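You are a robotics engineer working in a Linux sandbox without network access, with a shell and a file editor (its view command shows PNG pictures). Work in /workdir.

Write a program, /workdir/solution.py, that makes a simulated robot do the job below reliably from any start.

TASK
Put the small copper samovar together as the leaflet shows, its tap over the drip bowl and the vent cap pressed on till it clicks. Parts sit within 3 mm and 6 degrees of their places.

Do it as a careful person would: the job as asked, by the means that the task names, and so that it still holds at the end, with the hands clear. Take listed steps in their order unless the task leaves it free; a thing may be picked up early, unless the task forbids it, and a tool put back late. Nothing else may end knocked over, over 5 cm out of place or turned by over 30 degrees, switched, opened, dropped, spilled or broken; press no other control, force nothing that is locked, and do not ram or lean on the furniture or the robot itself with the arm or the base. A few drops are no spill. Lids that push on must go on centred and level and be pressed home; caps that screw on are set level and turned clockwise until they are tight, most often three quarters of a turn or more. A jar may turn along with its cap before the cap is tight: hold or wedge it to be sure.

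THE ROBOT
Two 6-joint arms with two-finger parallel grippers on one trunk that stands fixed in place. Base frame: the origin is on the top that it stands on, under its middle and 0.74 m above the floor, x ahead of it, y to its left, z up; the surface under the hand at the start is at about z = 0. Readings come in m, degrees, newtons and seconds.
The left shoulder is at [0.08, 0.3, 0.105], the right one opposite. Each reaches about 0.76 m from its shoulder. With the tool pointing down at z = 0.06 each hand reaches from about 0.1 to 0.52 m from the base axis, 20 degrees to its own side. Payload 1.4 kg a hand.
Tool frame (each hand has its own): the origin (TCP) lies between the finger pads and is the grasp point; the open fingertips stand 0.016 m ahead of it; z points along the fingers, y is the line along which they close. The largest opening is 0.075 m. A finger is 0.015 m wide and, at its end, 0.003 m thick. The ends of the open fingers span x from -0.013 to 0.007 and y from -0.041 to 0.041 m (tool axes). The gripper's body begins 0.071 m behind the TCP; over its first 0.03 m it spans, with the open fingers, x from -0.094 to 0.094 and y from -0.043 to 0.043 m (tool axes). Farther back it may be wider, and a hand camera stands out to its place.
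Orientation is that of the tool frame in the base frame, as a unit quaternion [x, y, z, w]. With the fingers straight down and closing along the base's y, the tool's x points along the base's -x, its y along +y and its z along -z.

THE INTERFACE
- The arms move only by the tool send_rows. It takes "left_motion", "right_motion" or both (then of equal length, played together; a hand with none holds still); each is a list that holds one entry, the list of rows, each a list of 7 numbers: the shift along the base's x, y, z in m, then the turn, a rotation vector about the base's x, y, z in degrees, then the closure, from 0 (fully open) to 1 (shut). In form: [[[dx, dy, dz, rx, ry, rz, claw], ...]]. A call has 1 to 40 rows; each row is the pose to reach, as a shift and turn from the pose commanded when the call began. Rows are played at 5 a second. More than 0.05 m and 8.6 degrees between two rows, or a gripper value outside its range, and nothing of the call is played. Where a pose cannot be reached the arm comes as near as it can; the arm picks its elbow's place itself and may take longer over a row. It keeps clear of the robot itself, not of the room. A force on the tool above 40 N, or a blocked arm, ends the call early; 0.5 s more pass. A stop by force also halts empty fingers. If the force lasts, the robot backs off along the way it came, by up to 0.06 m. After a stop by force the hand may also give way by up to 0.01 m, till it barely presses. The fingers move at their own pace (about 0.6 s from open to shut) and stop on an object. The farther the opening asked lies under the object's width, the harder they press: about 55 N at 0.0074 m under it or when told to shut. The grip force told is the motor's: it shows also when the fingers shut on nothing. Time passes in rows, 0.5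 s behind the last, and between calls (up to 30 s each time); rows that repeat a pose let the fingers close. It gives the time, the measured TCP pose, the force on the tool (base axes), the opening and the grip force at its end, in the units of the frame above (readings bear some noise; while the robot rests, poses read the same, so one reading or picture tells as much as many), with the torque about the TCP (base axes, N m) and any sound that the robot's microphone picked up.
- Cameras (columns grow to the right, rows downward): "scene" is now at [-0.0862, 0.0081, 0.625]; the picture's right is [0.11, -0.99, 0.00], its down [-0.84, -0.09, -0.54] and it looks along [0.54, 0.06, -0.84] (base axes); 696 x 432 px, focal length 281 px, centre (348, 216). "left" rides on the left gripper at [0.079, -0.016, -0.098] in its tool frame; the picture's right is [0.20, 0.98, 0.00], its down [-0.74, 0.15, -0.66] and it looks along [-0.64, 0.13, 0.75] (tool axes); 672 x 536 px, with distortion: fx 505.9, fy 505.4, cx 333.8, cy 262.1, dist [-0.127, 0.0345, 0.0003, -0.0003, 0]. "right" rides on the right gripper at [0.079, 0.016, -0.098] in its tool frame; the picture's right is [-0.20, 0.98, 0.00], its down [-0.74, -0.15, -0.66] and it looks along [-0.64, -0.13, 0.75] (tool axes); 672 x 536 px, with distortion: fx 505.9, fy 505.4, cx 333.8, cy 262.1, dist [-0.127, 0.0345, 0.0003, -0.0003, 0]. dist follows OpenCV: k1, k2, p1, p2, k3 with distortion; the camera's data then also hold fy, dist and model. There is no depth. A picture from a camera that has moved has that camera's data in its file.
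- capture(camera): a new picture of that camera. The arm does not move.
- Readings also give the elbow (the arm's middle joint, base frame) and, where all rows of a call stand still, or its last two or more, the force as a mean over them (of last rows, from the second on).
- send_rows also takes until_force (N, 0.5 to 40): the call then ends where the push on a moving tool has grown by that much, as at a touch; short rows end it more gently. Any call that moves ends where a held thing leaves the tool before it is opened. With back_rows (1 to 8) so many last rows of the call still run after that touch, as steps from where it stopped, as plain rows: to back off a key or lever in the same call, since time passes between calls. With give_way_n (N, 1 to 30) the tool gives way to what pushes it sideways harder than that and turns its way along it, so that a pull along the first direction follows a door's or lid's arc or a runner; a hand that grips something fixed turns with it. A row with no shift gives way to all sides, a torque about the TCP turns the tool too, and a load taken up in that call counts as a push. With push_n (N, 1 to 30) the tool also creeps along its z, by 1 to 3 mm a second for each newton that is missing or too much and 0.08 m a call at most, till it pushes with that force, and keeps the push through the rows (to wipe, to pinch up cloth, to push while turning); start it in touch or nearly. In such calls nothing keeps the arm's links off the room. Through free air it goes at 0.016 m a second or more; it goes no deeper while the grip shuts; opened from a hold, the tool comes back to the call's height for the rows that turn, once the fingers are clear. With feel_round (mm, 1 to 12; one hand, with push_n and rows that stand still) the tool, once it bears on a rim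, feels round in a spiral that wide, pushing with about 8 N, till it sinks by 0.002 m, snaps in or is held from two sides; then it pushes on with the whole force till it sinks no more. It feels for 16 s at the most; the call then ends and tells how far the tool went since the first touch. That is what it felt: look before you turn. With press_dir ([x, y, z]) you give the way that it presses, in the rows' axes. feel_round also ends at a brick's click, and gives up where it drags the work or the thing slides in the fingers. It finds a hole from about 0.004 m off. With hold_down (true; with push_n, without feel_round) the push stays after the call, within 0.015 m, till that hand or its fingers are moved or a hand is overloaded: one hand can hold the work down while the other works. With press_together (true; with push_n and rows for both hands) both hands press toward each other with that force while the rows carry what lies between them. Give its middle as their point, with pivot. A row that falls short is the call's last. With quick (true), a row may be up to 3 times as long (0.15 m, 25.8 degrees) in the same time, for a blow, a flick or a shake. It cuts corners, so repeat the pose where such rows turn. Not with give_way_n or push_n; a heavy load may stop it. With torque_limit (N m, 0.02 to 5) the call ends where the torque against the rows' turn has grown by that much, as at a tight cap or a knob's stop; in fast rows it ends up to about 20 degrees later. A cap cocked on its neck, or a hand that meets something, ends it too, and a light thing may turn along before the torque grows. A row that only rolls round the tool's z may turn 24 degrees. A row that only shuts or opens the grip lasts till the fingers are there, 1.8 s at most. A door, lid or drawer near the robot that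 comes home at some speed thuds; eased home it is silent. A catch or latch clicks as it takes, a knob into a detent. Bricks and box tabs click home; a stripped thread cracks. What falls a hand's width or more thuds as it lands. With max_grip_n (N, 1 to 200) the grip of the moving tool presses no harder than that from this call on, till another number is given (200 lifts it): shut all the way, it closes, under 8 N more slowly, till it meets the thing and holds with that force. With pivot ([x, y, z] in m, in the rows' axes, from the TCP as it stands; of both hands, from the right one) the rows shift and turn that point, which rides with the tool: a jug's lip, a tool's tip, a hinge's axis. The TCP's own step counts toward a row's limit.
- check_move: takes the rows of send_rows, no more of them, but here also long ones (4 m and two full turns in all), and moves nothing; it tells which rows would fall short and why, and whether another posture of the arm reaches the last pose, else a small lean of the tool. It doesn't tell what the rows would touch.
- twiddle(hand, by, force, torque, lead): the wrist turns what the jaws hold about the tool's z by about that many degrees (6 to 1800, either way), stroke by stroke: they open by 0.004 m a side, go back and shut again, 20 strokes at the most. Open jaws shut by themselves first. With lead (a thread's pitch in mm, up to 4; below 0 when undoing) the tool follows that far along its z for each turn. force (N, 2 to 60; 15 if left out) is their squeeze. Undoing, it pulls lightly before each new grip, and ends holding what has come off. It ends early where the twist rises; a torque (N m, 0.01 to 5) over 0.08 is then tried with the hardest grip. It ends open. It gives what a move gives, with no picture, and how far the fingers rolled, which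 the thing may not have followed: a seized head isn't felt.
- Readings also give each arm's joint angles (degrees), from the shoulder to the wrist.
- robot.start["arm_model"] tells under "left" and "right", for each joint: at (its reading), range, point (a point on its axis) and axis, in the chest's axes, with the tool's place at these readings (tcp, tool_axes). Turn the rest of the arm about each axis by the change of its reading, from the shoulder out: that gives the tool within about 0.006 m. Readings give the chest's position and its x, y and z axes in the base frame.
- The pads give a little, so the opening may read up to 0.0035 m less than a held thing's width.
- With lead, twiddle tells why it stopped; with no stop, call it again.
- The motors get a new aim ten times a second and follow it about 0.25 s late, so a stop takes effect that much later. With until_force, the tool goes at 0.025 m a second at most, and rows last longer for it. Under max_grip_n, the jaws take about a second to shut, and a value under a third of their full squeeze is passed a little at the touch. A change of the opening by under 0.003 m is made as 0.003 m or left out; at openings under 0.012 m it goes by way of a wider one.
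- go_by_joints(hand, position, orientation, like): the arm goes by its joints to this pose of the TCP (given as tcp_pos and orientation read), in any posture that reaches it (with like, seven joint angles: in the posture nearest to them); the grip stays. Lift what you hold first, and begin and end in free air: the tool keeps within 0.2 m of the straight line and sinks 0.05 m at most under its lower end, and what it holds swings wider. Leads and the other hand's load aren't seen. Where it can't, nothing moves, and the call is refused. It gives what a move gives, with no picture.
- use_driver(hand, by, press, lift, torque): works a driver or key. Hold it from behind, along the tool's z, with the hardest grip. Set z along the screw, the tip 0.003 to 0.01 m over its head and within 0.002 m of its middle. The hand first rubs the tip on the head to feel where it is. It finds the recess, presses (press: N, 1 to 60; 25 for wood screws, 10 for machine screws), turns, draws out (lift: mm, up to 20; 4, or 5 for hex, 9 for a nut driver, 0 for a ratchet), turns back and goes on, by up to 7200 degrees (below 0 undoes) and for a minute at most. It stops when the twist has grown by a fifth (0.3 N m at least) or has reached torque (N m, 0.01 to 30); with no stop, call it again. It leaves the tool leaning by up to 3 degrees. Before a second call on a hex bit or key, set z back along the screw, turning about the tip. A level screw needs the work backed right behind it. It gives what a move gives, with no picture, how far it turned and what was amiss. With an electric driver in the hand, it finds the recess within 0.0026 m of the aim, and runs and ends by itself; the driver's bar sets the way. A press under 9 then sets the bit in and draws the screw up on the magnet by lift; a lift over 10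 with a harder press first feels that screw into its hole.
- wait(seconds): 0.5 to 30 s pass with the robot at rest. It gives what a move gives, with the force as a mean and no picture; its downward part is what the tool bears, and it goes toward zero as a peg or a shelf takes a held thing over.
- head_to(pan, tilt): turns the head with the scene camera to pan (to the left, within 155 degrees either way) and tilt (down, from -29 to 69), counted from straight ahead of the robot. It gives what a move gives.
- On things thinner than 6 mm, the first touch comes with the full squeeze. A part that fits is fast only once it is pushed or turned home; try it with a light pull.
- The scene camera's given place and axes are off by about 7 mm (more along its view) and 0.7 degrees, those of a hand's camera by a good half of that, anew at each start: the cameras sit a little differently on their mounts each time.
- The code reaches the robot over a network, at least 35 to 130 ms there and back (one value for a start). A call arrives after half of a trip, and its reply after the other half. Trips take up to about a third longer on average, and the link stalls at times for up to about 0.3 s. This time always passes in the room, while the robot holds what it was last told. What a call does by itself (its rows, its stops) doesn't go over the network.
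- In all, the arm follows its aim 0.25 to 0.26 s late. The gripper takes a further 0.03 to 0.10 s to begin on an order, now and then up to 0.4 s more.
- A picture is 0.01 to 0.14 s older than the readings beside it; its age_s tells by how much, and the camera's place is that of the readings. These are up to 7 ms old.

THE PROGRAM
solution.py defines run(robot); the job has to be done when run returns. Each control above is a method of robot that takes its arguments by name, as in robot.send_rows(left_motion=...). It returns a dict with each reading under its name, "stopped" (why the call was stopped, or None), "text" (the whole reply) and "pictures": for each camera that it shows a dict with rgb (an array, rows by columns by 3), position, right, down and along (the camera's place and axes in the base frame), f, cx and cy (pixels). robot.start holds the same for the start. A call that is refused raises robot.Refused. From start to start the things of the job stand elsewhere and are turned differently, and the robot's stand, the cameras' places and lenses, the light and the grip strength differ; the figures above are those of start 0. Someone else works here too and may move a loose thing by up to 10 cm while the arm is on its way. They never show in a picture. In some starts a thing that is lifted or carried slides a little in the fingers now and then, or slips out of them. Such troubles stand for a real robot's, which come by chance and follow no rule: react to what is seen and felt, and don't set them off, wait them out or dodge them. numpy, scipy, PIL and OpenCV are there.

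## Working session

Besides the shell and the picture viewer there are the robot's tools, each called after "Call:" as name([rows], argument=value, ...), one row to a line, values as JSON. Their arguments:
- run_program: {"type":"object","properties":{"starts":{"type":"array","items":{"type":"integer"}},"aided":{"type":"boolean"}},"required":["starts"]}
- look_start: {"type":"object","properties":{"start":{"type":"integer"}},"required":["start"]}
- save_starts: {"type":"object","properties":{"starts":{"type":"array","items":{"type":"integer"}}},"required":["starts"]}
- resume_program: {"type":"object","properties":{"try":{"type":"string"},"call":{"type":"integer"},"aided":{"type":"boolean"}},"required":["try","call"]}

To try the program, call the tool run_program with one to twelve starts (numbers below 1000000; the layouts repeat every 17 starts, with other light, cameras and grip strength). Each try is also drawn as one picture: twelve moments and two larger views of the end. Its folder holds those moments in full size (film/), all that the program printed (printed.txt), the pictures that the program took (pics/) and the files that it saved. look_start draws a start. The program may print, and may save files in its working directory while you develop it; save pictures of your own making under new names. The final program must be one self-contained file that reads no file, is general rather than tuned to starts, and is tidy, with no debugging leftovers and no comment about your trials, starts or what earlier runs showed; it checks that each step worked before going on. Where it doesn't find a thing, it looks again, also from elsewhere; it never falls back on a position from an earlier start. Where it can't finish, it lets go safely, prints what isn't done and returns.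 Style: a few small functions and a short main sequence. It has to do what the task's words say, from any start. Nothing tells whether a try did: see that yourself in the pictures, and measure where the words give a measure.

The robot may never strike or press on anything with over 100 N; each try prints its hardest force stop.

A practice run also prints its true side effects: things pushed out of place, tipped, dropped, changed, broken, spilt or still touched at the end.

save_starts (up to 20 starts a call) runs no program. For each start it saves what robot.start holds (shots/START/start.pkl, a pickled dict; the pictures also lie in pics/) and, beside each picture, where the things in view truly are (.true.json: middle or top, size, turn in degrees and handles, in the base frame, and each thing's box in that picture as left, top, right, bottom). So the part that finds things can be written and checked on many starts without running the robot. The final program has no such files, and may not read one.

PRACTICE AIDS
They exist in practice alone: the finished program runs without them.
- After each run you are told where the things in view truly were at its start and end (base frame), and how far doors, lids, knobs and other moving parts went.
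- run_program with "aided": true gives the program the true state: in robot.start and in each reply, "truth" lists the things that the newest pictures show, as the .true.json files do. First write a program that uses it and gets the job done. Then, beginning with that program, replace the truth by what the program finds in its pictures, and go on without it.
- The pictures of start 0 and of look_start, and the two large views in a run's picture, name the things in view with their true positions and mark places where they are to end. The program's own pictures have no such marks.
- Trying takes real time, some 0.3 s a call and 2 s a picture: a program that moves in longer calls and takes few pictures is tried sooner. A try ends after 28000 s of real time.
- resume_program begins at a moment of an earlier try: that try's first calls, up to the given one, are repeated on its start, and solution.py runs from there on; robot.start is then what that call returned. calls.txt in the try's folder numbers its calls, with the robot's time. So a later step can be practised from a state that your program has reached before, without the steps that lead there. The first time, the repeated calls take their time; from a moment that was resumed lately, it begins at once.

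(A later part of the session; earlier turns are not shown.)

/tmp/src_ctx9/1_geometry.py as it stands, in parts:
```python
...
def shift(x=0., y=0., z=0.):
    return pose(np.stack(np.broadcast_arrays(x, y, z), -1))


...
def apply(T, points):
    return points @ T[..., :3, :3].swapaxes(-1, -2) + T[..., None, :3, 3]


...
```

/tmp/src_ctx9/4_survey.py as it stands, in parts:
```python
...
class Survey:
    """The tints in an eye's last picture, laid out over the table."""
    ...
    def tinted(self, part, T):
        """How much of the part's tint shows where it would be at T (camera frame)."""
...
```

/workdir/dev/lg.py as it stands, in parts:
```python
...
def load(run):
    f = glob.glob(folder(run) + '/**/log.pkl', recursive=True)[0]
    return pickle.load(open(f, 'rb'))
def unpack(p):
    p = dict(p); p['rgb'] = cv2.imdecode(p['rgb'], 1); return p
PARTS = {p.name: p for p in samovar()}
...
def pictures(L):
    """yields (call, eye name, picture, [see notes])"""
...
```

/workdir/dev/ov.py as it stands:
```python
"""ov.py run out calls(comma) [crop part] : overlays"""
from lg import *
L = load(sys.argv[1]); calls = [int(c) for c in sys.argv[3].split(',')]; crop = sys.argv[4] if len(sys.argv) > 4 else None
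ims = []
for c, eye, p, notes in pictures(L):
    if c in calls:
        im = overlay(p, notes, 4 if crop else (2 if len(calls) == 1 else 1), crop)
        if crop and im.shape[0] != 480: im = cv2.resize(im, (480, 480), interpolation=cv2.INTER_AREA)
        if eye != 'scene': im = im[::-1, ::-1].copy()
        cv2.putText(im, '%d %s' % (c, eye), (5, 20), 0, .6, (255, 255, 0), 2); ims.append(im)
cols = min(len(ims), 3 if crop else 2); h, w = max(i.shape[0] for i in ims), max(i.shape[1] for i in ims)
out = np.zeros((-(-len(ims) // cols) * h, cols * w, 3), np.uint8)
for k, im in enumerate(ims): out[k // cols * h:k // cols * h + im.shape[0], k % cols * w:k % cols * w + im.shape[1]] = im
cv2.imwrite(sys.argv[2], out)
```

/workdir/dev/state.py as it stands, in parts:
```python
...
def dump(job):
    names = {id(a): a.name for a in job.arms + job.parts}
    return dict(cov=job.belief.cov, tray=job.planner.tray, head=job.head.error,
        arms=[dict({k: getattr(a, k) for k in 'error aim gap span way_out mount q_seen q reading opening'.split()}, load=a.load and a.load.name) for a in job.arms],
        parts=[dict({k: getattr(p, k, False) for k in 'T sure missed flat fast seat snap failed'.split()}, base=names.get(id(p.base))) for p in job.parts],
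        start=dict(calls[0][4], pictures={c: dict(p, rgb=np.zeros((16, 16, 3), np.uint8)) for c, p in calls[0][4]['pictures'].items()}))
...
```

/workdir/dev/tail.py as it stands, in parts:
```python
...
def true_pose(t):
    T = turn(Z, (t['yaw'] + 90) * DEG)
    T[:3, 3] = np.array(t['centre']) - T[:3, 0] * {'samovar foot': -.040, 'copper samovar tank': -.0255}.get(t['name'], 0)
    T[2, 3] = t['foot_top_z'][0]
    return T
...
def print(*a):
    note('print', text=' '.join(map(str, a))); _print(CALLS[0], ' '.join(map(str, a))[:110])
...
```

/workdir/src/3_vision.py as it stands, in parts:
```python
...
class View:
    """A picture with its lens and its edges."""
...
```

```bash
cd /workdir/dev; export OMP_NUM_THREADS=1; cat > tint.py <<'E'
from lg import *
class Eye: pass
out=[]
for d in sorted(sum([glob.glob('/workdir/runs/%s*'%a) for a in sys.argv[2:]],[])):
    if not glob.glob(d+'/**/log.pkl',recursive=True): continue
    L=load(d); tr={}
    for e in L:
        if e[0]=='call':
            for t in e[4].get('truth') or []: tr.setdefault(t['name'],t)
    if 'green tray' not in tr: continue
    tray=shift(*tr['green tray']['centre'][:2])
    for c,eye,p,notes in pictures(L):
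        notes=[n for n in notes if n['moved']=='MAKEOUT' and n['truth'] and n['fit'][0]>.4]
        if not notes: continue
        E=Eye(); E.view=View(unpack(p)); E.error=0; E.camera=lambda e:notes[0]['camera']; S=Survey(E,tray)
        for n in notes:
            part=PARTS[n['part']]; T=n['fit'][2]; W=n['camera']@T
            t=true_pose(n['truth']); dist=norm((apply(W,part.middle)[0]-(apply(t,part.middle)[0] if part.folds==1 else n['truth']['centre']))[:2])
            out.append((d.split('/')[-1],c,eye,n['part'],n['ok'],n['fit'][0],S.tinted(part,T),dist))
pickle.dump(out,open(sys.argv[1],'wb'))
E
python3 tint.py /tmp/t1.pkl 040 042 025 026 & python3 tint.py /tmp/t2.pkl 041 027 021; wait; python3 - <<'E'
import pickle,numpy as np
D=pickle.load(open('/tmp/t1.pkl','rb'))+pickle.load(open('/tmp/t2.pkl','rb'))
for n in sorted({d[3] for d in D}):
    R=[d for d in D if d[3]==n and d[7]<.018]; print(n,len(R),'true: tint',np.round(np.percentile([d[6] for d in R],[0,5,25,50]),2),'score',np.round(np.percentile([d[5] for d in R],[0,5,25,50]),2))
    print('    false:',[(d[0][-4:],d[1],round(d[5],2),round(float(d[6]),2),d[4]) for d in D if d[3]==n and d[7]>=.018][:12])
    print('    low tint:',[(d[0][-4:],d[1],round(d[5],2),round(float(d[6]),2)) for d in R if d[6]<.25][:12])
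E
python3 ov.py 042_start2007 /tmp/o.png 74,76,81,83
```

```text
crown 51 true: tint [0.31 0.47 0.73 0.85] score [0.52 0.56 0.61 0.68]
    false: [('2009', 64, np.float64(0.68), 0.82, np.True_)]
    low tint: []
drip bowl 59 true: tint [0.   0.49 0.86 0.92] score [0.49 0.55 0.64 0.72]
    false: []
    low tint: [('rt53', 29, np.float64(0.64), 0.07), ('rt66', 19, np.float64(0.5), 0.0), ('rt66', 42, np.float64(0.52), 0.03)]
foot 47 true: tint [0.84 0.85 0.87 0.88] score [0.64 0.66 0.71 0.72]
    false: [('rt46', 8, np.float64(0.73), 0.88, np.True_)]
    low tint: []
grate 114 true: tint [0.   0.   0.01 0.27] score [0.49 0.59 0.64 0.7 ]
    false: [('2007', 105, np.float64(0.41), 0.0, np.False_)]
    low tint: [('rt40', 13, np.float64(0.78), 0.0), ('rt41', 38, np.float64(0.68), 0.0), ('rt44', 31, np.float64(0.75), 0.05), ('rt52', 13, np.float64(0.73), 0.0), ('rt52', 39, np.float64(0.7), 0.0), ('rt61', 32, np.float64(0.73), 0.02), ('rt64', 39, np.float64(0.72), 0.0), ('rt66', 42, np.float64(0.68), 0.05), ('1020', 30, np.float64(0.79), 0.09), ('1021', 13, np.float64(0.69), 0.01), ('1021', 29, np.float64(0.61), 0.04), ('1021', 31, np.float64(0.59), 0.0)]
infuser 76 true: tint [0.   0.05 0.33 0.58] score [0.42 0.47 0.54 0.6 ]
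    false: [('1025', 78, np.float64(0.48), 0.85, np.True_), ('rt33', 25, np.float64(0.54), 0.57, np.True_), ('rt65', 30, np.float64(0.6), 0.91, False)]
    low tint: [('rt67', 12, np.float64(0.62), 0.04), ('rt54', 16, np.float64(0.62), 0.16), ('rt64', 39, np.float64(0.66), 0.0), ('1024', 19, np.float64(0.53), 0.06), ('2009', 18, np.float64(0.52), 0.13), ('rt33', 12, np.float64(0.46), 0.09), ('rt33', 15, np.float64(0.66), 0.14), ('rt34', 12, np.float64(0.51), 0.19), ('rt35', 50, np.float64(0.49), 0.09), ('rt55', 19, np.float64(0.51), 0.18), ('rt62', 46, np.float64(0.68), 0.18), ('rt62', 49, np.float64(0.47), 0.0)]
lid 76 true: tint [0.19 0.44 0.6  0.69] score [0.58 0.62 0.67 0.71]
    false: []
    low tint: [('rt66', 257, np.float64(0.76), 0.23), ('rt36', 24, np.float64(0.58), 0.19)]
tank 104 true: tint [0.   0.05 0.27 0.55] score [0.41 0.48 0.58 0.62]
    false: [('1031', 18, np.float64(0.49), 0.17, np.False_)]
    low tint: [('rt40', 38, np.float64(0.54), 0.19), ('rt46', 33, np.float64(0.47), 0.07), ('rt56', 19, np.float64(0.41), 0.25), ('rt56', 32, np.float64(0.61), 0.14), ('rt64', 10, np.float64(0.56), 0.04), ('1020', 10, np.float64(0.71), 0.12), ('1021', 29, np.float64(0.64), 0.12), ('2005', 10, np.float64(0.5), 0.03), ('2005', 19, np.float64(0.58), 0.1), ('2007', 33, np.float64(0.72), 0.12), ('rt35', 18, np.float64(0.48), 0.0), ('rt35', 29, np.float64(0.57), 0.19)]
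tap key 54 true: tint [0.   0.31 0.52 0.79] score [0.4  0.44 0.5  0.54]
    false: [('1024', 251, np.float64(0.4), 0.0, np.False_), ('1024', 331, np.float64(0.4), 0.0, np.False_), ('1024', 339, np.float64(0.4), 0.0, np.False_), ('1024', 754, np.float64(0.44), 0.0, np.False_), ('1024', 836, np.float64(0.41), 0.06, np.False_), ('1024', 852, np.float64(0.4), 0.02, np.False_), ('1024', 1003, np.float64(0.43), 0.0, np.False_), ('1024', 1090, np.float64(0.41), 0.0, np.False_), ('1024', 1097, np.float64(0.48), 0.0, np.False_), ('1024', 1106, np.float64(0.41), 0.0, np.False_), ('1024', 1202, np.float64(0.41), 0.0, np.False_), ('1024', 1298, np.float64(0.45), 0.0, np.False_)]
    low tint: [('1035', 31, np.float64(0.49), 0.0)]
teapot 75 true: tint [0.28 0.5  0.79 0.87] score [0.53 0.59 0.63 0.66]
    false: [('2009', 66, np.float64(0.64), 0.66, np.True_)]
    low tint: []
teapot lid 53 true: tint [0.   0.09 0.84 0.9 ] score [0.43 0.46 0.61 0.68]
    false: [('2009', 85, np.float64(0.75), 0.83, np.True_)]
    low tint: [('rt40', 46, np.float64(0.58), 0.0), ('rt33', 48, np.float64(0.43), 0.0), ('rt34', 17, np.float64(0.45), 0.07), ('rt34', 40, np.float64(0.61), 0.11)]
vent cap 50 true: tint [0.33 0.42 0.84 0.94] score [0.41 0.44 0.58 0.63]
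    false: [('rt67', 30, np.float64(0.41), 0.23, np.False_)]
    low tint: []
```

View /tmp/o.png

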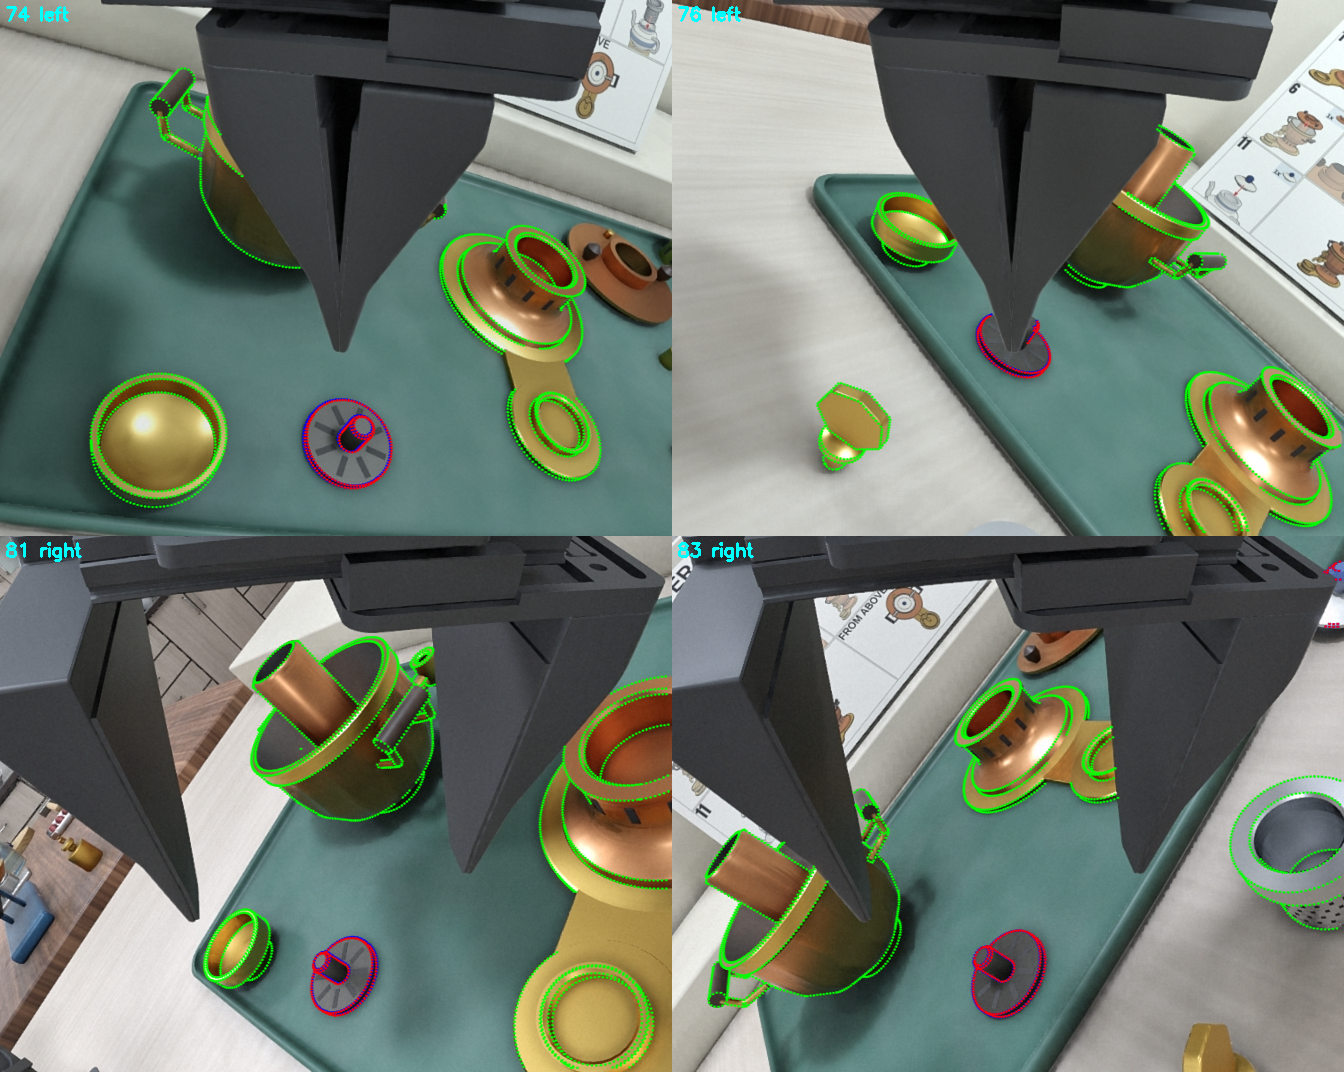

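```bash
cd /workdir; wc -l src/*.py; cat src/6_plan.py
```

```text
  204 src/1_geometry.py
  163 src/2_parts.py
  149 src/3_vision.py
   74 src/4_survey.py
  191 src/4_z_arm.py
  159 src/5_belief.py
  217 src/6_plan.py
  225 src/7_eyes.py
  264 src/8_job.py
   15 src/9_main.py
 1661 total
# ---------------------------------------------------------------- choosing grips and ways

BACK, SHARES = 65 * MM, (1, .5)
REGRIP = 6.

# Indices: the share of the full way in and out that there is room for, the hand, the part's grip and its heading.
Choice = namedtuple('Choice', 'share hand grip heading')


class Planner:
    """Rates postures against everything that stands about."""

    def __init__(self, arms, parts):
        self.arms, self.parts, self.tray = arms, parts, None
        self.furniture = furniture()
        self.fixed = np.vstack([cloud(TRUNK, 8 * MM)] + [apply(arm.base, cloud(PEDESTAL, 8 * MM)) for arm in arms])

    def floor(self, points):
        """The height of the tray or the table there."""
        return TRAY_FLOOR * (abs((points[..., :2] - self.tray[:2, 3]) @ self.tray[:2, :2]) < (.16, .305)).all(-1)

    def obstacles(self, without=None, later=False, mover=None, berth=.03):
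        """All that stands about; if later, also the parts that will have been put on before the one left out.

        For a moving arm, the other one counts too, with a berth round it.
        """
        points = [self.fixed, apply(self.tray, self.furniture)]
        gone = [p for p in self.parts if p is without or p.held or not p.known]
        points += [apply(p.where(), p.cloud) for p in self.parts if (p.parent if p.fast else p) not in gone]
        if later:
            points += [apply(p.home(), p.cloud) for p in self.parts[:self.parts.index(without)] if not p.seated]
        for arm in self.arms:
            if mover and arm is not mover:
                centres, radii, _ = arm.balls(arm.q, arm.opening)
                ways = unit(np.array([*product((-1., 0., 1.), repeat=3)]))
                points += [centres + np.outer(radii + berth, way) for way in ways]
                points += [apply(arm.load.where(), arm.load.cloud)] if arm.load not in (None, without) else []
        return cKDTree(np.vstack(points), balanced_tree=False)

    def room(self, arm, q, gap, tree, load=None):
        """How far the arm, and what it carries, keeps from everything in these postures, up to 30 mm."""
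        centres, radii, room = arm.balls(q, gap)
        if load:
            centres = np.concatenate([centres, apply(arm.tool(q=q) @ load.T, load.sparse)], -2)
            radii = np.r_[radii, np.zeros(len(load.sparse))]
        room = np.minimum(room, (centres[..., 2] - self.floor(centres) - radii).min(-1))
        for group in (radii < .015, radii >= .015):
            near = tree.query(centres[..., group, :], eps=.1, distance_upper_bound=.03 + radii[group].max())[0]
            room = np.minimum(room, (near - radii[group]).min(-1))
        return np.minimum(room, .03)

    def rate(self, arm, stations, gap, tree):
        """The cost of passing through each row of tool poses; infinite where one is out of reach or blocked."""
        q = arm.joints(stations)
        slack = np.minimum(q - LOW, HIGH - q).min((-1, -2))
        cost, reached = np.full(slack.shape, np.inf), (slack > 2 * DEG) & (np.ptp(q[..., 5], axis=-1) < 1)
        if reached.any():
            q = q[reached]
            room = self.room(arm, q, np.broadcast_to(gap, cost.shape)[reached, None], tree)
            sight = apply(stations[reached, 0], np.linspace((0, 0, 10 * MM), arm.mount[:3, 3], 20)[3:14])
            blind = tree.query(sight, distance_upper_bound=6 * MM)[0].min(-1) < 1
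            price = (4 * MM / np.maximum(room, 1e-4)).mean(-1) + 5 * DEG / slack[reached] + 3 * blind
            price += q[:, 0, 4] ** 2 + .2 * q[:, 0, 5] ** 2
            cost[reached] = np.where(room.min(-1) > 1.2 * MM, price, np.inf)
        return cost

    @staticmethod
    def rise(part, T, share=1):
        """How far the part goes straight up from T before it may travel."""
        near_home = norm((T - part.home())[:2, 3]) < 15 * MM
        return max(part.entry + 20 * MM if near_home else 0, share * (60 * MM - T[2, 3]), 25 * MM)

    def rate_grips(self, arm, tools, rise, gap, tree, back=BACK):
        """The cost of coming along the fingers to these tool poses and lifting from there, or the reverse."""
        tools = tools[..., None, :, :]
        stations = [tools @ shift(z=-back * np.array([0, .25, .6, 1])), shift(z=rise * np.array([.4, 1])) @ tools]
        return self.rate(arm, np.concatenate(stations, -3), gap, tree)

    def rate_pose(self, part, T, tree, gaps, share=1):
        """The cost of each hand and grip for the part at T."""
        rise = self.rise(part, T, share)
        return np.array([self.rate_grips(arm, T @ part.grips, rise, gaps, tree, share * BACK) for arm in self.arms])

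    @staticmethod
    def own_fit(part):
        """What each grip costs for the part's own shape."""
        centres, radii = hand_balls(part.gaps[:, None], 0)
        way = part.grips[..., None, :, :] @ shift(z=-BACK * np.array([0, .15, .3, .6]))
        room = (cKDTree(part.cloud).query(apply(way, centres), distance_upper_bound=.05)[0] - radii).min((-1, -2))
        cost = 2 * MM / np.clip(room, 2 * MM, 1) + part.awkward[:, None] + 2 * (part.widths > part.widths[6])
        return np.where((room > .3 * MM) & (part.widths > 0), cost, np.inf)

    def spots(self, part, tree):
        """Free places to put the part down, spread over the middle of the table, and which turns of it fit there."""
        def room(T, points):
            points = apply(T, np.r_[points, points + [0, 0, .035]])
            return np.minimum(tree.query(points, eps=.1, distance_upper_bound=.04)[0].min(-1), .04)

        grid = np.array([shift(x, y, self.floor(np.r_[x, y]))
                         for x in np.arange(.16, .51, .02) for y in np.arange(-.44, .45, .02)
                         if abs(y - self.tray[1, 3]) < .45])
        free = room(grid, cloud(part.solids[:1], 12 * MM)) - .02 * norm(grid[:, :2, 3] - (.3, 0), axis=1)
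        spots = []
        for T in grid[np.argsort(-free)][:(free > 8 * MM).sum()]:
            if len(spots) < 20 and all(norm(T[:2, 3] - other[:2, 3]) > .07 for other in spots):
                spots.append(T)
        spots = np.reshape(spots, (-1, 1, 4, 4))
        if tilt_of(part.where()) > 45 * DEG:
            spots = np.r_[spots[:10], (spots[:4] @ part.sides[::3]).reshape(-1, 1, 4, 4)]
        steady = (tilt_of(spots) < 1) | (np.arange(len(TURNS)) % (len(TURNS) // part.folds) == 0)
        return spots @ TURNS, steady & (room(spots @ TURNS, part.sparse) > 12 * MM)

    def straight_home(self, part, tree):
        """What it costs to take the part home with each hand and grip."""
        cost = self.rate_pose(part, part.home(), tree, part.widths + LET_GO)
        return np.tile(cost.reshape(2, len(part.grips), part.folds, -1).min(2), part.folds) + self.own_fit(part)

    def by_spots(self, part, tree):
        """What it costs to get the part home by way of spots: for each hand and grip, and from each of the spots."""
        fit, value, (spots, free) = self.own_fit(part), self.straight_home(part, tree), self.spots(part, tree)
        at = np.array([self.rate_pose(part, T, tree, part.gaps) for T in spots[:, 0]])
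        at = np.stack([np.roll(at, -k, -1) for k in range(len(HEADINGS))], 1)
        at[~free] = np.inf
        for _ in range(2):
            rest = (at + value).min((2, 3, 4)) + REGRIP
            roundabout = (at + rest[..., None, None, None]).min((0, 1)) + fit
            value = np.minimum(value, roundabout)
        return roundabout, spots, np.where(free, np.minimum(rest, 1e3), np.inf)

    def rate_pick(self, part, later=False):
        """The cost of each Choice for the part where it is."""
        tree = self.obstacles(part, later=later)
        return np.array([self.rate_pose(part, part.T, tree, part.gaps, share) + 4 * (share < 1) for share in SHARES])

    def in_the_way(self, part, due):
        """Whether the part lies loose on the samovar, or will be much harder to take once a wide part is on."""
        if part.seated or norm((part.T - part.home())[:3, 3]) < 15 * MM:
            return not part.seated
        if due.radius < .08:
            return False
        now, later = ((self.rate_pick(part, later) + self.own_fit(part)).min() for later in (False, True))
        return later > now + 2

    def choose_grip(self, part, keep=None):
        """How to take the part; the Choice to keep is favoured."""
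        now, later = self.rate_pick(part) + part.failed, self.obstacles(part, later=True)
        if keep:
            now[keep] -= 1
        total = now + (self.straight_home(part, later) if self.is_due(part) else np.inf)
        if total.min() > REGRIP + 3:
            total = np.minimum(total, now + self.by_spots(part, later)[0])
        if np.isinf(total.min()):
            raise Trouble(f'no grip reaches the {part.name}')
        return Choice(*np.unravel_index(total.argmin(), total.shape))

    def is_due(self, part):
        return all(other.done for other in self.parts[:self.parts.index(part)])

    def choose_push(self, part):
        """The hand, and its pose from the part's home, with which the ends of the shut fingers rest on the part."""
        heading, pitch = (grid.ravel() for grid in np.meshgrid(np.arange(-45, 46, 5) * DEG, np.arange(10, 41, 5) * DEG))
        pushes = shift(MM, 0, 2 * part.middle[2]) @ turn(Z, heading) @ turn(Y, np.pi - pitch) @ pose(-TIP)
        stations = (part.home() @ pushes)[:, None] @ shift(z=-BACK * np.array([0, .3, .6, 1]))
        cost = np.array([self.rate(arm, stations, 0., self.obstacles(part)) for arm in self.arms])
        cost += (heading ** 2 + pitch ** 2) / (20 * DEG) ** 2
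        if np.isinf(cost.min()):
            raise Trouble(f'no hand can press on the {part.name}')
        hand, push = np.unravel_index(cost.argmin(), cost.shape)
        return self.arms[hand], pushes[push]

    def choose_place(self, part, anywhere):
        """Where to take the held part: home, as a turn from its seat, or else to a spot."""
        arm, tree, home = part.base, self.obstacles(part, later=True), part.home()
        gap = arm.span + LET_GO
        cost = self.rate_grips(arm, home @ part.turns @ inv(part.T), self.rise(part, home), gap, tree)
        if self.is_due(part) and np.isfinite(cost.min()) and not anywhere:
            return part.turns[cost.argmin()], None
        _, spots, rest = self.by_spots(part, tree)
        cost = self.rate_grips(arm, shift(z=4 * MM) @ spots @ inv(part.T), 51 * MM, gap, tree) + rest
        if np.isinf(cost.min()):
            raise Trouble(f'there is no place to put the {part.name} down')
        return None, spots[np.unravel_index(cost.argmin(), cost.shape)]

    def route(self, arm, goal):
        """Postures that lead the arm to the goal posture through free air."""
        tree, rng = self.obstacles(mover=arm), np.random.default_rng(0)
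        gap, ends = max(arm.gap, arm.opening), np.array([arm.q, goal])
        tight = self.room(arm, ends, gap, tree, arm.load)

        def free(q):
            along = norm(arm.tool(q=q)[:, None, :3, 3] - arm.tool(q=ends)[:, :3, 3], axis=-1)
            need = np.minimum((np.minimum(.7 * tight, tight - MM) + .2 * along).min(1), 25 * MM)
            return self.room(arm, q, gap, tree, arm.load) > need

        raised = np.vstack([np.linspace(*ends, 3) + np.array([0, -1, .3, 0, 0, 0]) * k * DEG for k in (6, 14, 28)])
        for count in (0, 30, 120):
            extra = ends[0] + rng.random((count, 1)) * (ends[1] - ends[0])
            extra = np.r_[raised, extra + rng.normal(0, (.3, .4, .4, .4, .15, .2), (count, 6))]
            extra = np.clip(extra, LOW + .05, HIGH - .05)
            nodes = np.r_[ends, extra[free(extra)]]
            length = norm((nodes[:, None] - nodes) * (2, 2, 1.5, 1, 1, .7), axis=-1) + .1
            for _ in range(count + 30):
                total, before = dijkstra(length, indices=1, return_predecessors=True)
                if np.isinf(total[0]):
                    break
                path = [0]
                while path[-1] != 1:
                    path.append(before[path[-1]])
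                blocked = [(a, b) for a, b in zip(path, path[1:])
                           if not free(np.linspace(nodes[a], nodes[b], int(length[a, b] / .04) + 2)).all()]
                if not blocked:
                    return nodes[path[1:]]
                for a, b in blocked:
                    length[a, b] = length[b, a] = np.inf
        raise Trouble(f'the {arm.name} arm finds no free way')
```

```bash
cd /workdir; cat src/7_eyes.py; cat /tmp/r1.py; cat dev/mk.py
```

```text
# ---------------------------------------------------------------- moving about and looking

ASIDE, RAISED = np.array([(80, 8, 70, 75, 0, 0), (10, -35, 85, 75, 0, 0)]) * DEG


class Watch:
    """Moves the arms through free air and keeps track of the parts."""

    def __init__(self, robot):
        self.robot, self.head, self.arms = robot, Head(robot), [Arm(robot, 'left'), Arm(robot, 'right')]
        self.parts, self.chance = samovar(), np.random.default_rng(0)
        self.foot = self.parts[0]
        self.belief, self.planner = Belief([self.head, *self.arms], self.parts), Planner(self.arms, self.parts)

    @staticmethod
    def parking(arm, posture=ASIDE):
        return posture * (-arm.side, 1, 1, 1, 1, 1)

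    def go(self, arm, q):
        arm.withdraw()
        if abs(arm.q - q).max() > 3 * DEG:
            arm.swing(*self.planner.route(arm, q))

    def park(self, but=None, posture=ASIDE):
        for arm in self.arms:
            if arm is not but and not arm.load:
                self.go(arm, self.parking(arm, posture))

    def travel(self, arm, q):
        self.park(but=arm)
        self.go(arm, q)

    def make_out(self, eye, part):
        """Finds how a part lies of which only the place is roughly known."""
        (guess, _, S), screens = self.belief.expect(eye, part), self.belief.screens(eye, part)
        if part.folds > 1:
            fit, lying = (eye.view.locate(part.solids, part.middle, guess, S, screens, turns, tries=8)
                          for turns in (part.rests, part.sides))
            fit, other, margin = lying if lying.merit > fit.merit + 2 else fit, shift(), np.inf
        else:
            fit = eye.view.locate(part.solids[:1], part.middle, guess, S, screens, tries=6)
            other, margin = eye.view.facing(part.solids, fit.T, screens) if fit.score > .45 else (None, 0)
        part.flat = False
        part.sure = (fit.score > .45 and margin > 4 and eye.view.share(part.solids, fit.T, screens) > .7
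                     and Survey(eye, self.planner.tray).tinted(part, fit.T) > .25)
        if part.sure:
            self.belief.spot(eye, part, fit.T @ other, part.stray(5, 5, 5, 4))
        return part.sure

    def see(self, eye, part, keen):
        """Fits a part to the last picture; if keen, also where it may have slid, been pushed or tipped."""
        if part.held:
            pads = inv(part.T) @ shift(z=8 * MM)
            slide = adjoint(pads) @ spread(np.r_[3, .3, 3], np.r_[1, 4, 1]) @ adjoint(pads).T + part.stray(0, 3, 0, 0)
            turns = pads @ turn(Y, np.array([0, 7, -7, 15, -15, 25, -25]) * DEG) @ inv(pads)
            return self.belief.see(eye, part, [(part, slide)], turns)
        if not part.sure and not self.make_out(eye, part):
            return False
        if not part.flat:
            seen = self.belief.see(eye, part, [(part, part.stray(4, 6, 4, 5))] * keen, part.leans)
        elif part.seated:
            strays = [(p, p.stray(0, 3, 0, 0) if p.parent else p.stray(3, 1.5, 0, 0)) for p in (part, *part.under)]
            seen = self.belief.see(eye, part, strays * keen)
        else:
            seen = self.belief.see(eye, part, [(part, part.stray(6, 8, 0, 0))] * keen)
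        if seen and not part.flat and not part.base:
            floor = self.planner.floor(part.T[:, 3])
            if tilt_of(part.T) < 4 * DEG:
                part.flat = self.belief.assume(part, .1 * ring(0, 1), Z, floor, .8)
            elif tilt_of(part.T) > 60 * DEG:
                self.belief.assume(part, part.middle[None], Z, floor + part.lying, .5)
        return seen

    @staticmethod
    def in_view(arm, part):
        points = apply(inv(arm.camera(arm.error)) @ part.where(), part.sparse)
        return (arm.view.shows(points) & (points[:, 2] < .45)).mean()

    def in_sight(self, arm, part):
        """Whether enough of the part should show in the hand's last picture."""
        return arm.view.share(part.solids, self.belief.expect(arm, part)[0], self.belief.screens(arm, part)) > .6

    def look(self, arm, *keen):
        """Takes a picture and fits the parts that it shows, the best known first. Gives those that were found."""
        arm.picture()
        self.belief.wander(arm)
        shown = [part for part in self.parts if part.known
                 and (part in keen or part is arm.load or self.in_view(arm, part) > (.5 if part.sure else .9))]
        shown.sort(key=lambda part: np.trace(self.belief.expect(arm, part)[2][:3, :3]) / part.radius)
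        return [part for part in shown if self.see(arm, part, part in keen)]

    def viewpoints(self, arm, target, radius, count):
        """Postures from which the hand's camera sees a ball: a near one, then others as unlike as can be.

        Close views from above are taken if there are enough of them.
        """
        tree, screens = self.planner.obstacles(mover=arm), self.planner.obstacles(mover=arm, berth=0)
        draws = self.chance.uniform((-1, 0, -1.4, .19, .1), (1, 1.2, 1.4, .37, .4), (3600, 5))
        swing, pitch, roll, far, aside = draws.T
        way, close, far = target - arm.base[:3, 3], (far < .28) & (pitch < .8), far + .6 * radius
        R = turn(Z, np.arctan2(way[1], way[0]) + swing) @ turn(Y, np.pi - pitch) @ turn(Z, roll)
        aimed = arm.mount @ shift(0, -np.minimum(aside * far, .48 * far - .7 * radius), far)
        tools = pose(target) @ R @ pose(-aimed[:, :3, 3])
        ray = unit((tools @ arm.mount)[:, None, :3, 3] - target)
        clear = screens.query(target + ray * np.linspace(radius + .02, .18, 14)[:, None], distance_upper_bound=.007)
        q = arm.joints(tools)
        good = (np.minimum(q - LOW, HIGH - q).min(1) > 6 * DEG) & (tools[:, 2, 3] > .1) & np.isinf(clear[0]).all(1)
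        good[good] = self.planner.room(arm, q[good], WIDEST + .04, tree) >= .03
        q = q[good & close if (good & close).sum() >= 15 else good]
        chosen = list(norm(q - arm.q, axis=1).argsort()[:min(count, 1)])
        while len(chosen) < min(count, len(q)):
            chosen.append(norm(q[:, None] - q[chosen], axis=-1).min(1).argmax())
        return q[chosen]

    def visit(self, target, radius, count):
        """Takes each free hand, the nearer first, to that many viewpoints."""
        for arm in sorted(self.arms, key=lambda arm: norm(arm.tool()[:3, 3] - target)):
            if not arm.load:
                self.park(but=arm)
                for q in self.viewpoints(arm, target, radius, count):
                    self.go(arm, q)
                    yield arm

    def inspect(self, part, *also):
        """Looks at the part from one side after another until it is seen. Gives all that are then seen."""
        for arm in self.visit(*part.bounds(), 2):
            if part in (seen := self.look(arm, part, *also)):
                return seen
        return []

    def guess(self, eye, parts):
        """Gives each of the parts, the largest first, the likeliest place in the last picture that is still free."""
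        survey, greys = Survey(eye, self.planner.tray), ('pale', 'dark', 'blue')
        survey.cover(self.planner.fixed, 18 * MM, greys)
        for arm in self.arms:
            survey.cover(apply(arm.frames(arm.q)[0], np.linspace((0, 0, 0), (0, 0, .26), 9)), .07, greys)
            if eye is self.head:
                survey.cover(*arm.balls(arm.q, arm.opening)[:2], greys)
        for part in self.parts:
            if part.known and part not in parts:
                survey.cover(apply(part.where(), part.cloud), 4 * MM)
        for part in sorted(reversed(parts), key=lambda part: -round(part.radius, 3)):
            self.lose(part)
            places = []
            for score, at in survey.blobs(part, 5):
                if all(norm((at - decoy)[:2]) > 15 * MM for decoy in part.decoys):
                    T = survey.back @ shift(*at[:2], self.planner.floor(at))
                    if part.radius > .02:
                        cov = part.stray(part.mark[1] / MM / 5 + 1, 0, 3, .7) + spread(0, .01)
                        fit = eye.view.locate(part.solids[:1], part.middle, T, cov, tries=2)
                        score, T = score + 3 * fit.score, fit.T
                    places.append((score, T))
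            if places:
                T = max(places, key=lambda place: place[0])[1]
                other = eye.view.facing(part.solids, T, [])[0] if part.folds == 1 else shift()
                self.belief.forget(part, upright(inv(survey.back) @ T @ other), part.stray(8, 3, 3, 2))
                survey.cover(apply(part.T, part.cloud), 6 * MM)

    def search(self, posture=ASIDE):
        """Looks over the table with the scene camera. The parts that are known show how that camera sits."""
        self.park(posture=posture)
        self.head.picture()
        for part in self.parts:
            if part.sure and not part.held and part.radius > .02:
                pushed = [(self.foot, self.foot.stray(30, 8, 0, 0))] if part.seated and part.radius > .05 else []
                self.belief.see(self.head, part, pushed)
        if not any(part.seated for part in self.parts[1:]) and not any(arm.load for arm in self.arms):
            self.planner.tray = Survey(self.head).tray
        self.guess(self.head, [part for part in self.parts if not part.sure])

    def sweep(self, part):
        """Looks for the part over one place after another with the hands' cameras."""
        for x, y in product((.15, .5, .33), self.planner.tray[1, 3] + np.arange(-2, 3) * .2):
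            if arm := next(self.visit(np.array([x, y, 0]), .07, 1), None):
                self.look(arm)
                yield self.guess(arm, [part])

    def find(self, part):
        """Takes one likely place after another, until a hand's camera sees the part there."""
        part.decoys = []
        if part.known and part.lying:
            self.belief.forget(part, pose(part.bounds()[0] - part.middle), part.stray(4, 3, 3, 2))
            part.sure = False
        for _ in chain([None], map(self.search, (ASIDE, RAISED, RAISED, ASIDE)), self.sweep(part)):
            if part.T is not None:
                if self.inspect(part):
                    return
                part.decoys += [part.where()[:3, 3]] * (not part.sure)
                self.lose(part)
        raise Trouble(f'the {part.name} is nowhere to be seen')

    def lose(self, part):
        self.belief.forget(part, None, part.doubt)
        part.sure = part.missed = part.flat = False

    def keep_track(self):
        """Finds the loose parts that a picture did not show where they should be, so that no arm runs into them."""
        for part in self.parts[1:]:
            if part.missed and not part.base and not any(arm.load for arm in self.arms):
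                with suppress(Trouble):
                    self.find(part)

    def get_ready(self):
        """Finds the parts; looks at the foot from several sides show how each arm lies off its readings."""
        for arm in self.arms:
            arm.swing(np.array([0, -18, 92, 76, 0, 0]) * DEG, self.parking(arm))
            arm.picture()
            self.belief.see_fingers(arm)
        self.robot.head_to(pan=0, tilt=58)
        self.search()
        if self.foot.T is None or not self.see(self.head, self.foot, True):
            self.find(self.foot)
        for arm in self.arms:
            for q in self.viewpoints(arm, *self.foot.bounds(), 5):
                with suppress(Trouble):
                    self.travel(arm, q)
                    self.look(arm, self.foot)
        self.search()
        for part in self.parts:
            if not part.sure:
                with suppress(Trouble):
                    self.find(part)
        self.search()


import sys; sys.path.insert(0,'/workdir/dev')
from mk import *
import time
job=job_at('042_start2003',382); part=job.parts[-1]; P=job.planner
c=P.choose_grip(part); print(c); arm=job.arms[c.hand]; arm.gap=part.gaps[c.heading]
q=arm.joints(part.where()@part.grips[c.grip,c.heading]@shift(z=-SHARES[c.share]*BACK)); print(fmt(q/DEG),fmt(arm.q/DEG),arm.opening)
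tree=P.obstacles(mover=arm); gap=max(arm.gap,arm.opening)
for k in (0,2,4,6,10,14,20,28,40):
    qq=q+np.array([0,-1,.3,0,0,0])*k*DEG; ce,ra,own=arm.balls(qq,gap); d=tree.query(ce)[0]-ra
    print(k,'room %.1f'%(P.room(arm,qq[None],gap,tree)[0]*1e3),'ball',d.argmin(),'of',len(d),fmt(ce[d.argmin()]*1e3,0),'near',fmt(tree.data[tree.query(ce[d.argmin()])[1]]*1e3,0),'along %.0f'%(norm((arm.tool(q=qq)-arm.tool(q=q))[:3,3])*1e3))
t=time.time()
try: print(np.round(P.route(arm,q)/DEG))
except Trouble as e: print(e)
print(time.time()-t)
"""job_at(run, call): a Job with the logged beliefs (no covariances)"""
from lg import *
class R: pass
def job_at(run, call, L=None):
    L = L or load(run); st = dict(L[0][4]); st['pictures'] = {c: dict(p, rgb=np.zeros((16, 16, 3), np.uint8)) for c, p in st['pictures'].items()}
    r = R(); r.start = st; job = Job(r); by = {a.name: a for a in job.arms}; poses = {}; seated = {}
    for e in L:
        if e[1] > call: break
        if e[0] == 'call' and 'left_tcp_pos' in e[4]:
            for a in job.arms: a.note(e[4])
        if e[0] == 'note' and e[2] == 'see':
            if e[3]['eye'] in by: by[e[3]['eye']].error = e[3]['error']
            seated[e[3]['part']] = e[3]['seated']
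        if e[0] == 'note' and e[2].startswith('<'): poses = e[3]['poses']
    for p in job.parts:
        if p.name in poses:
            p.T, p.sure = poses[p.name], True
            if p.parent and seated.get(p.name): p.T, p.base, p.snap = inv(p.parent.where()) @ p.T, p.parent, 0
    job.planner.tray = shift(job.foot.T[0, 3] - .02, job.foot.T[1, 3])
    return job
```

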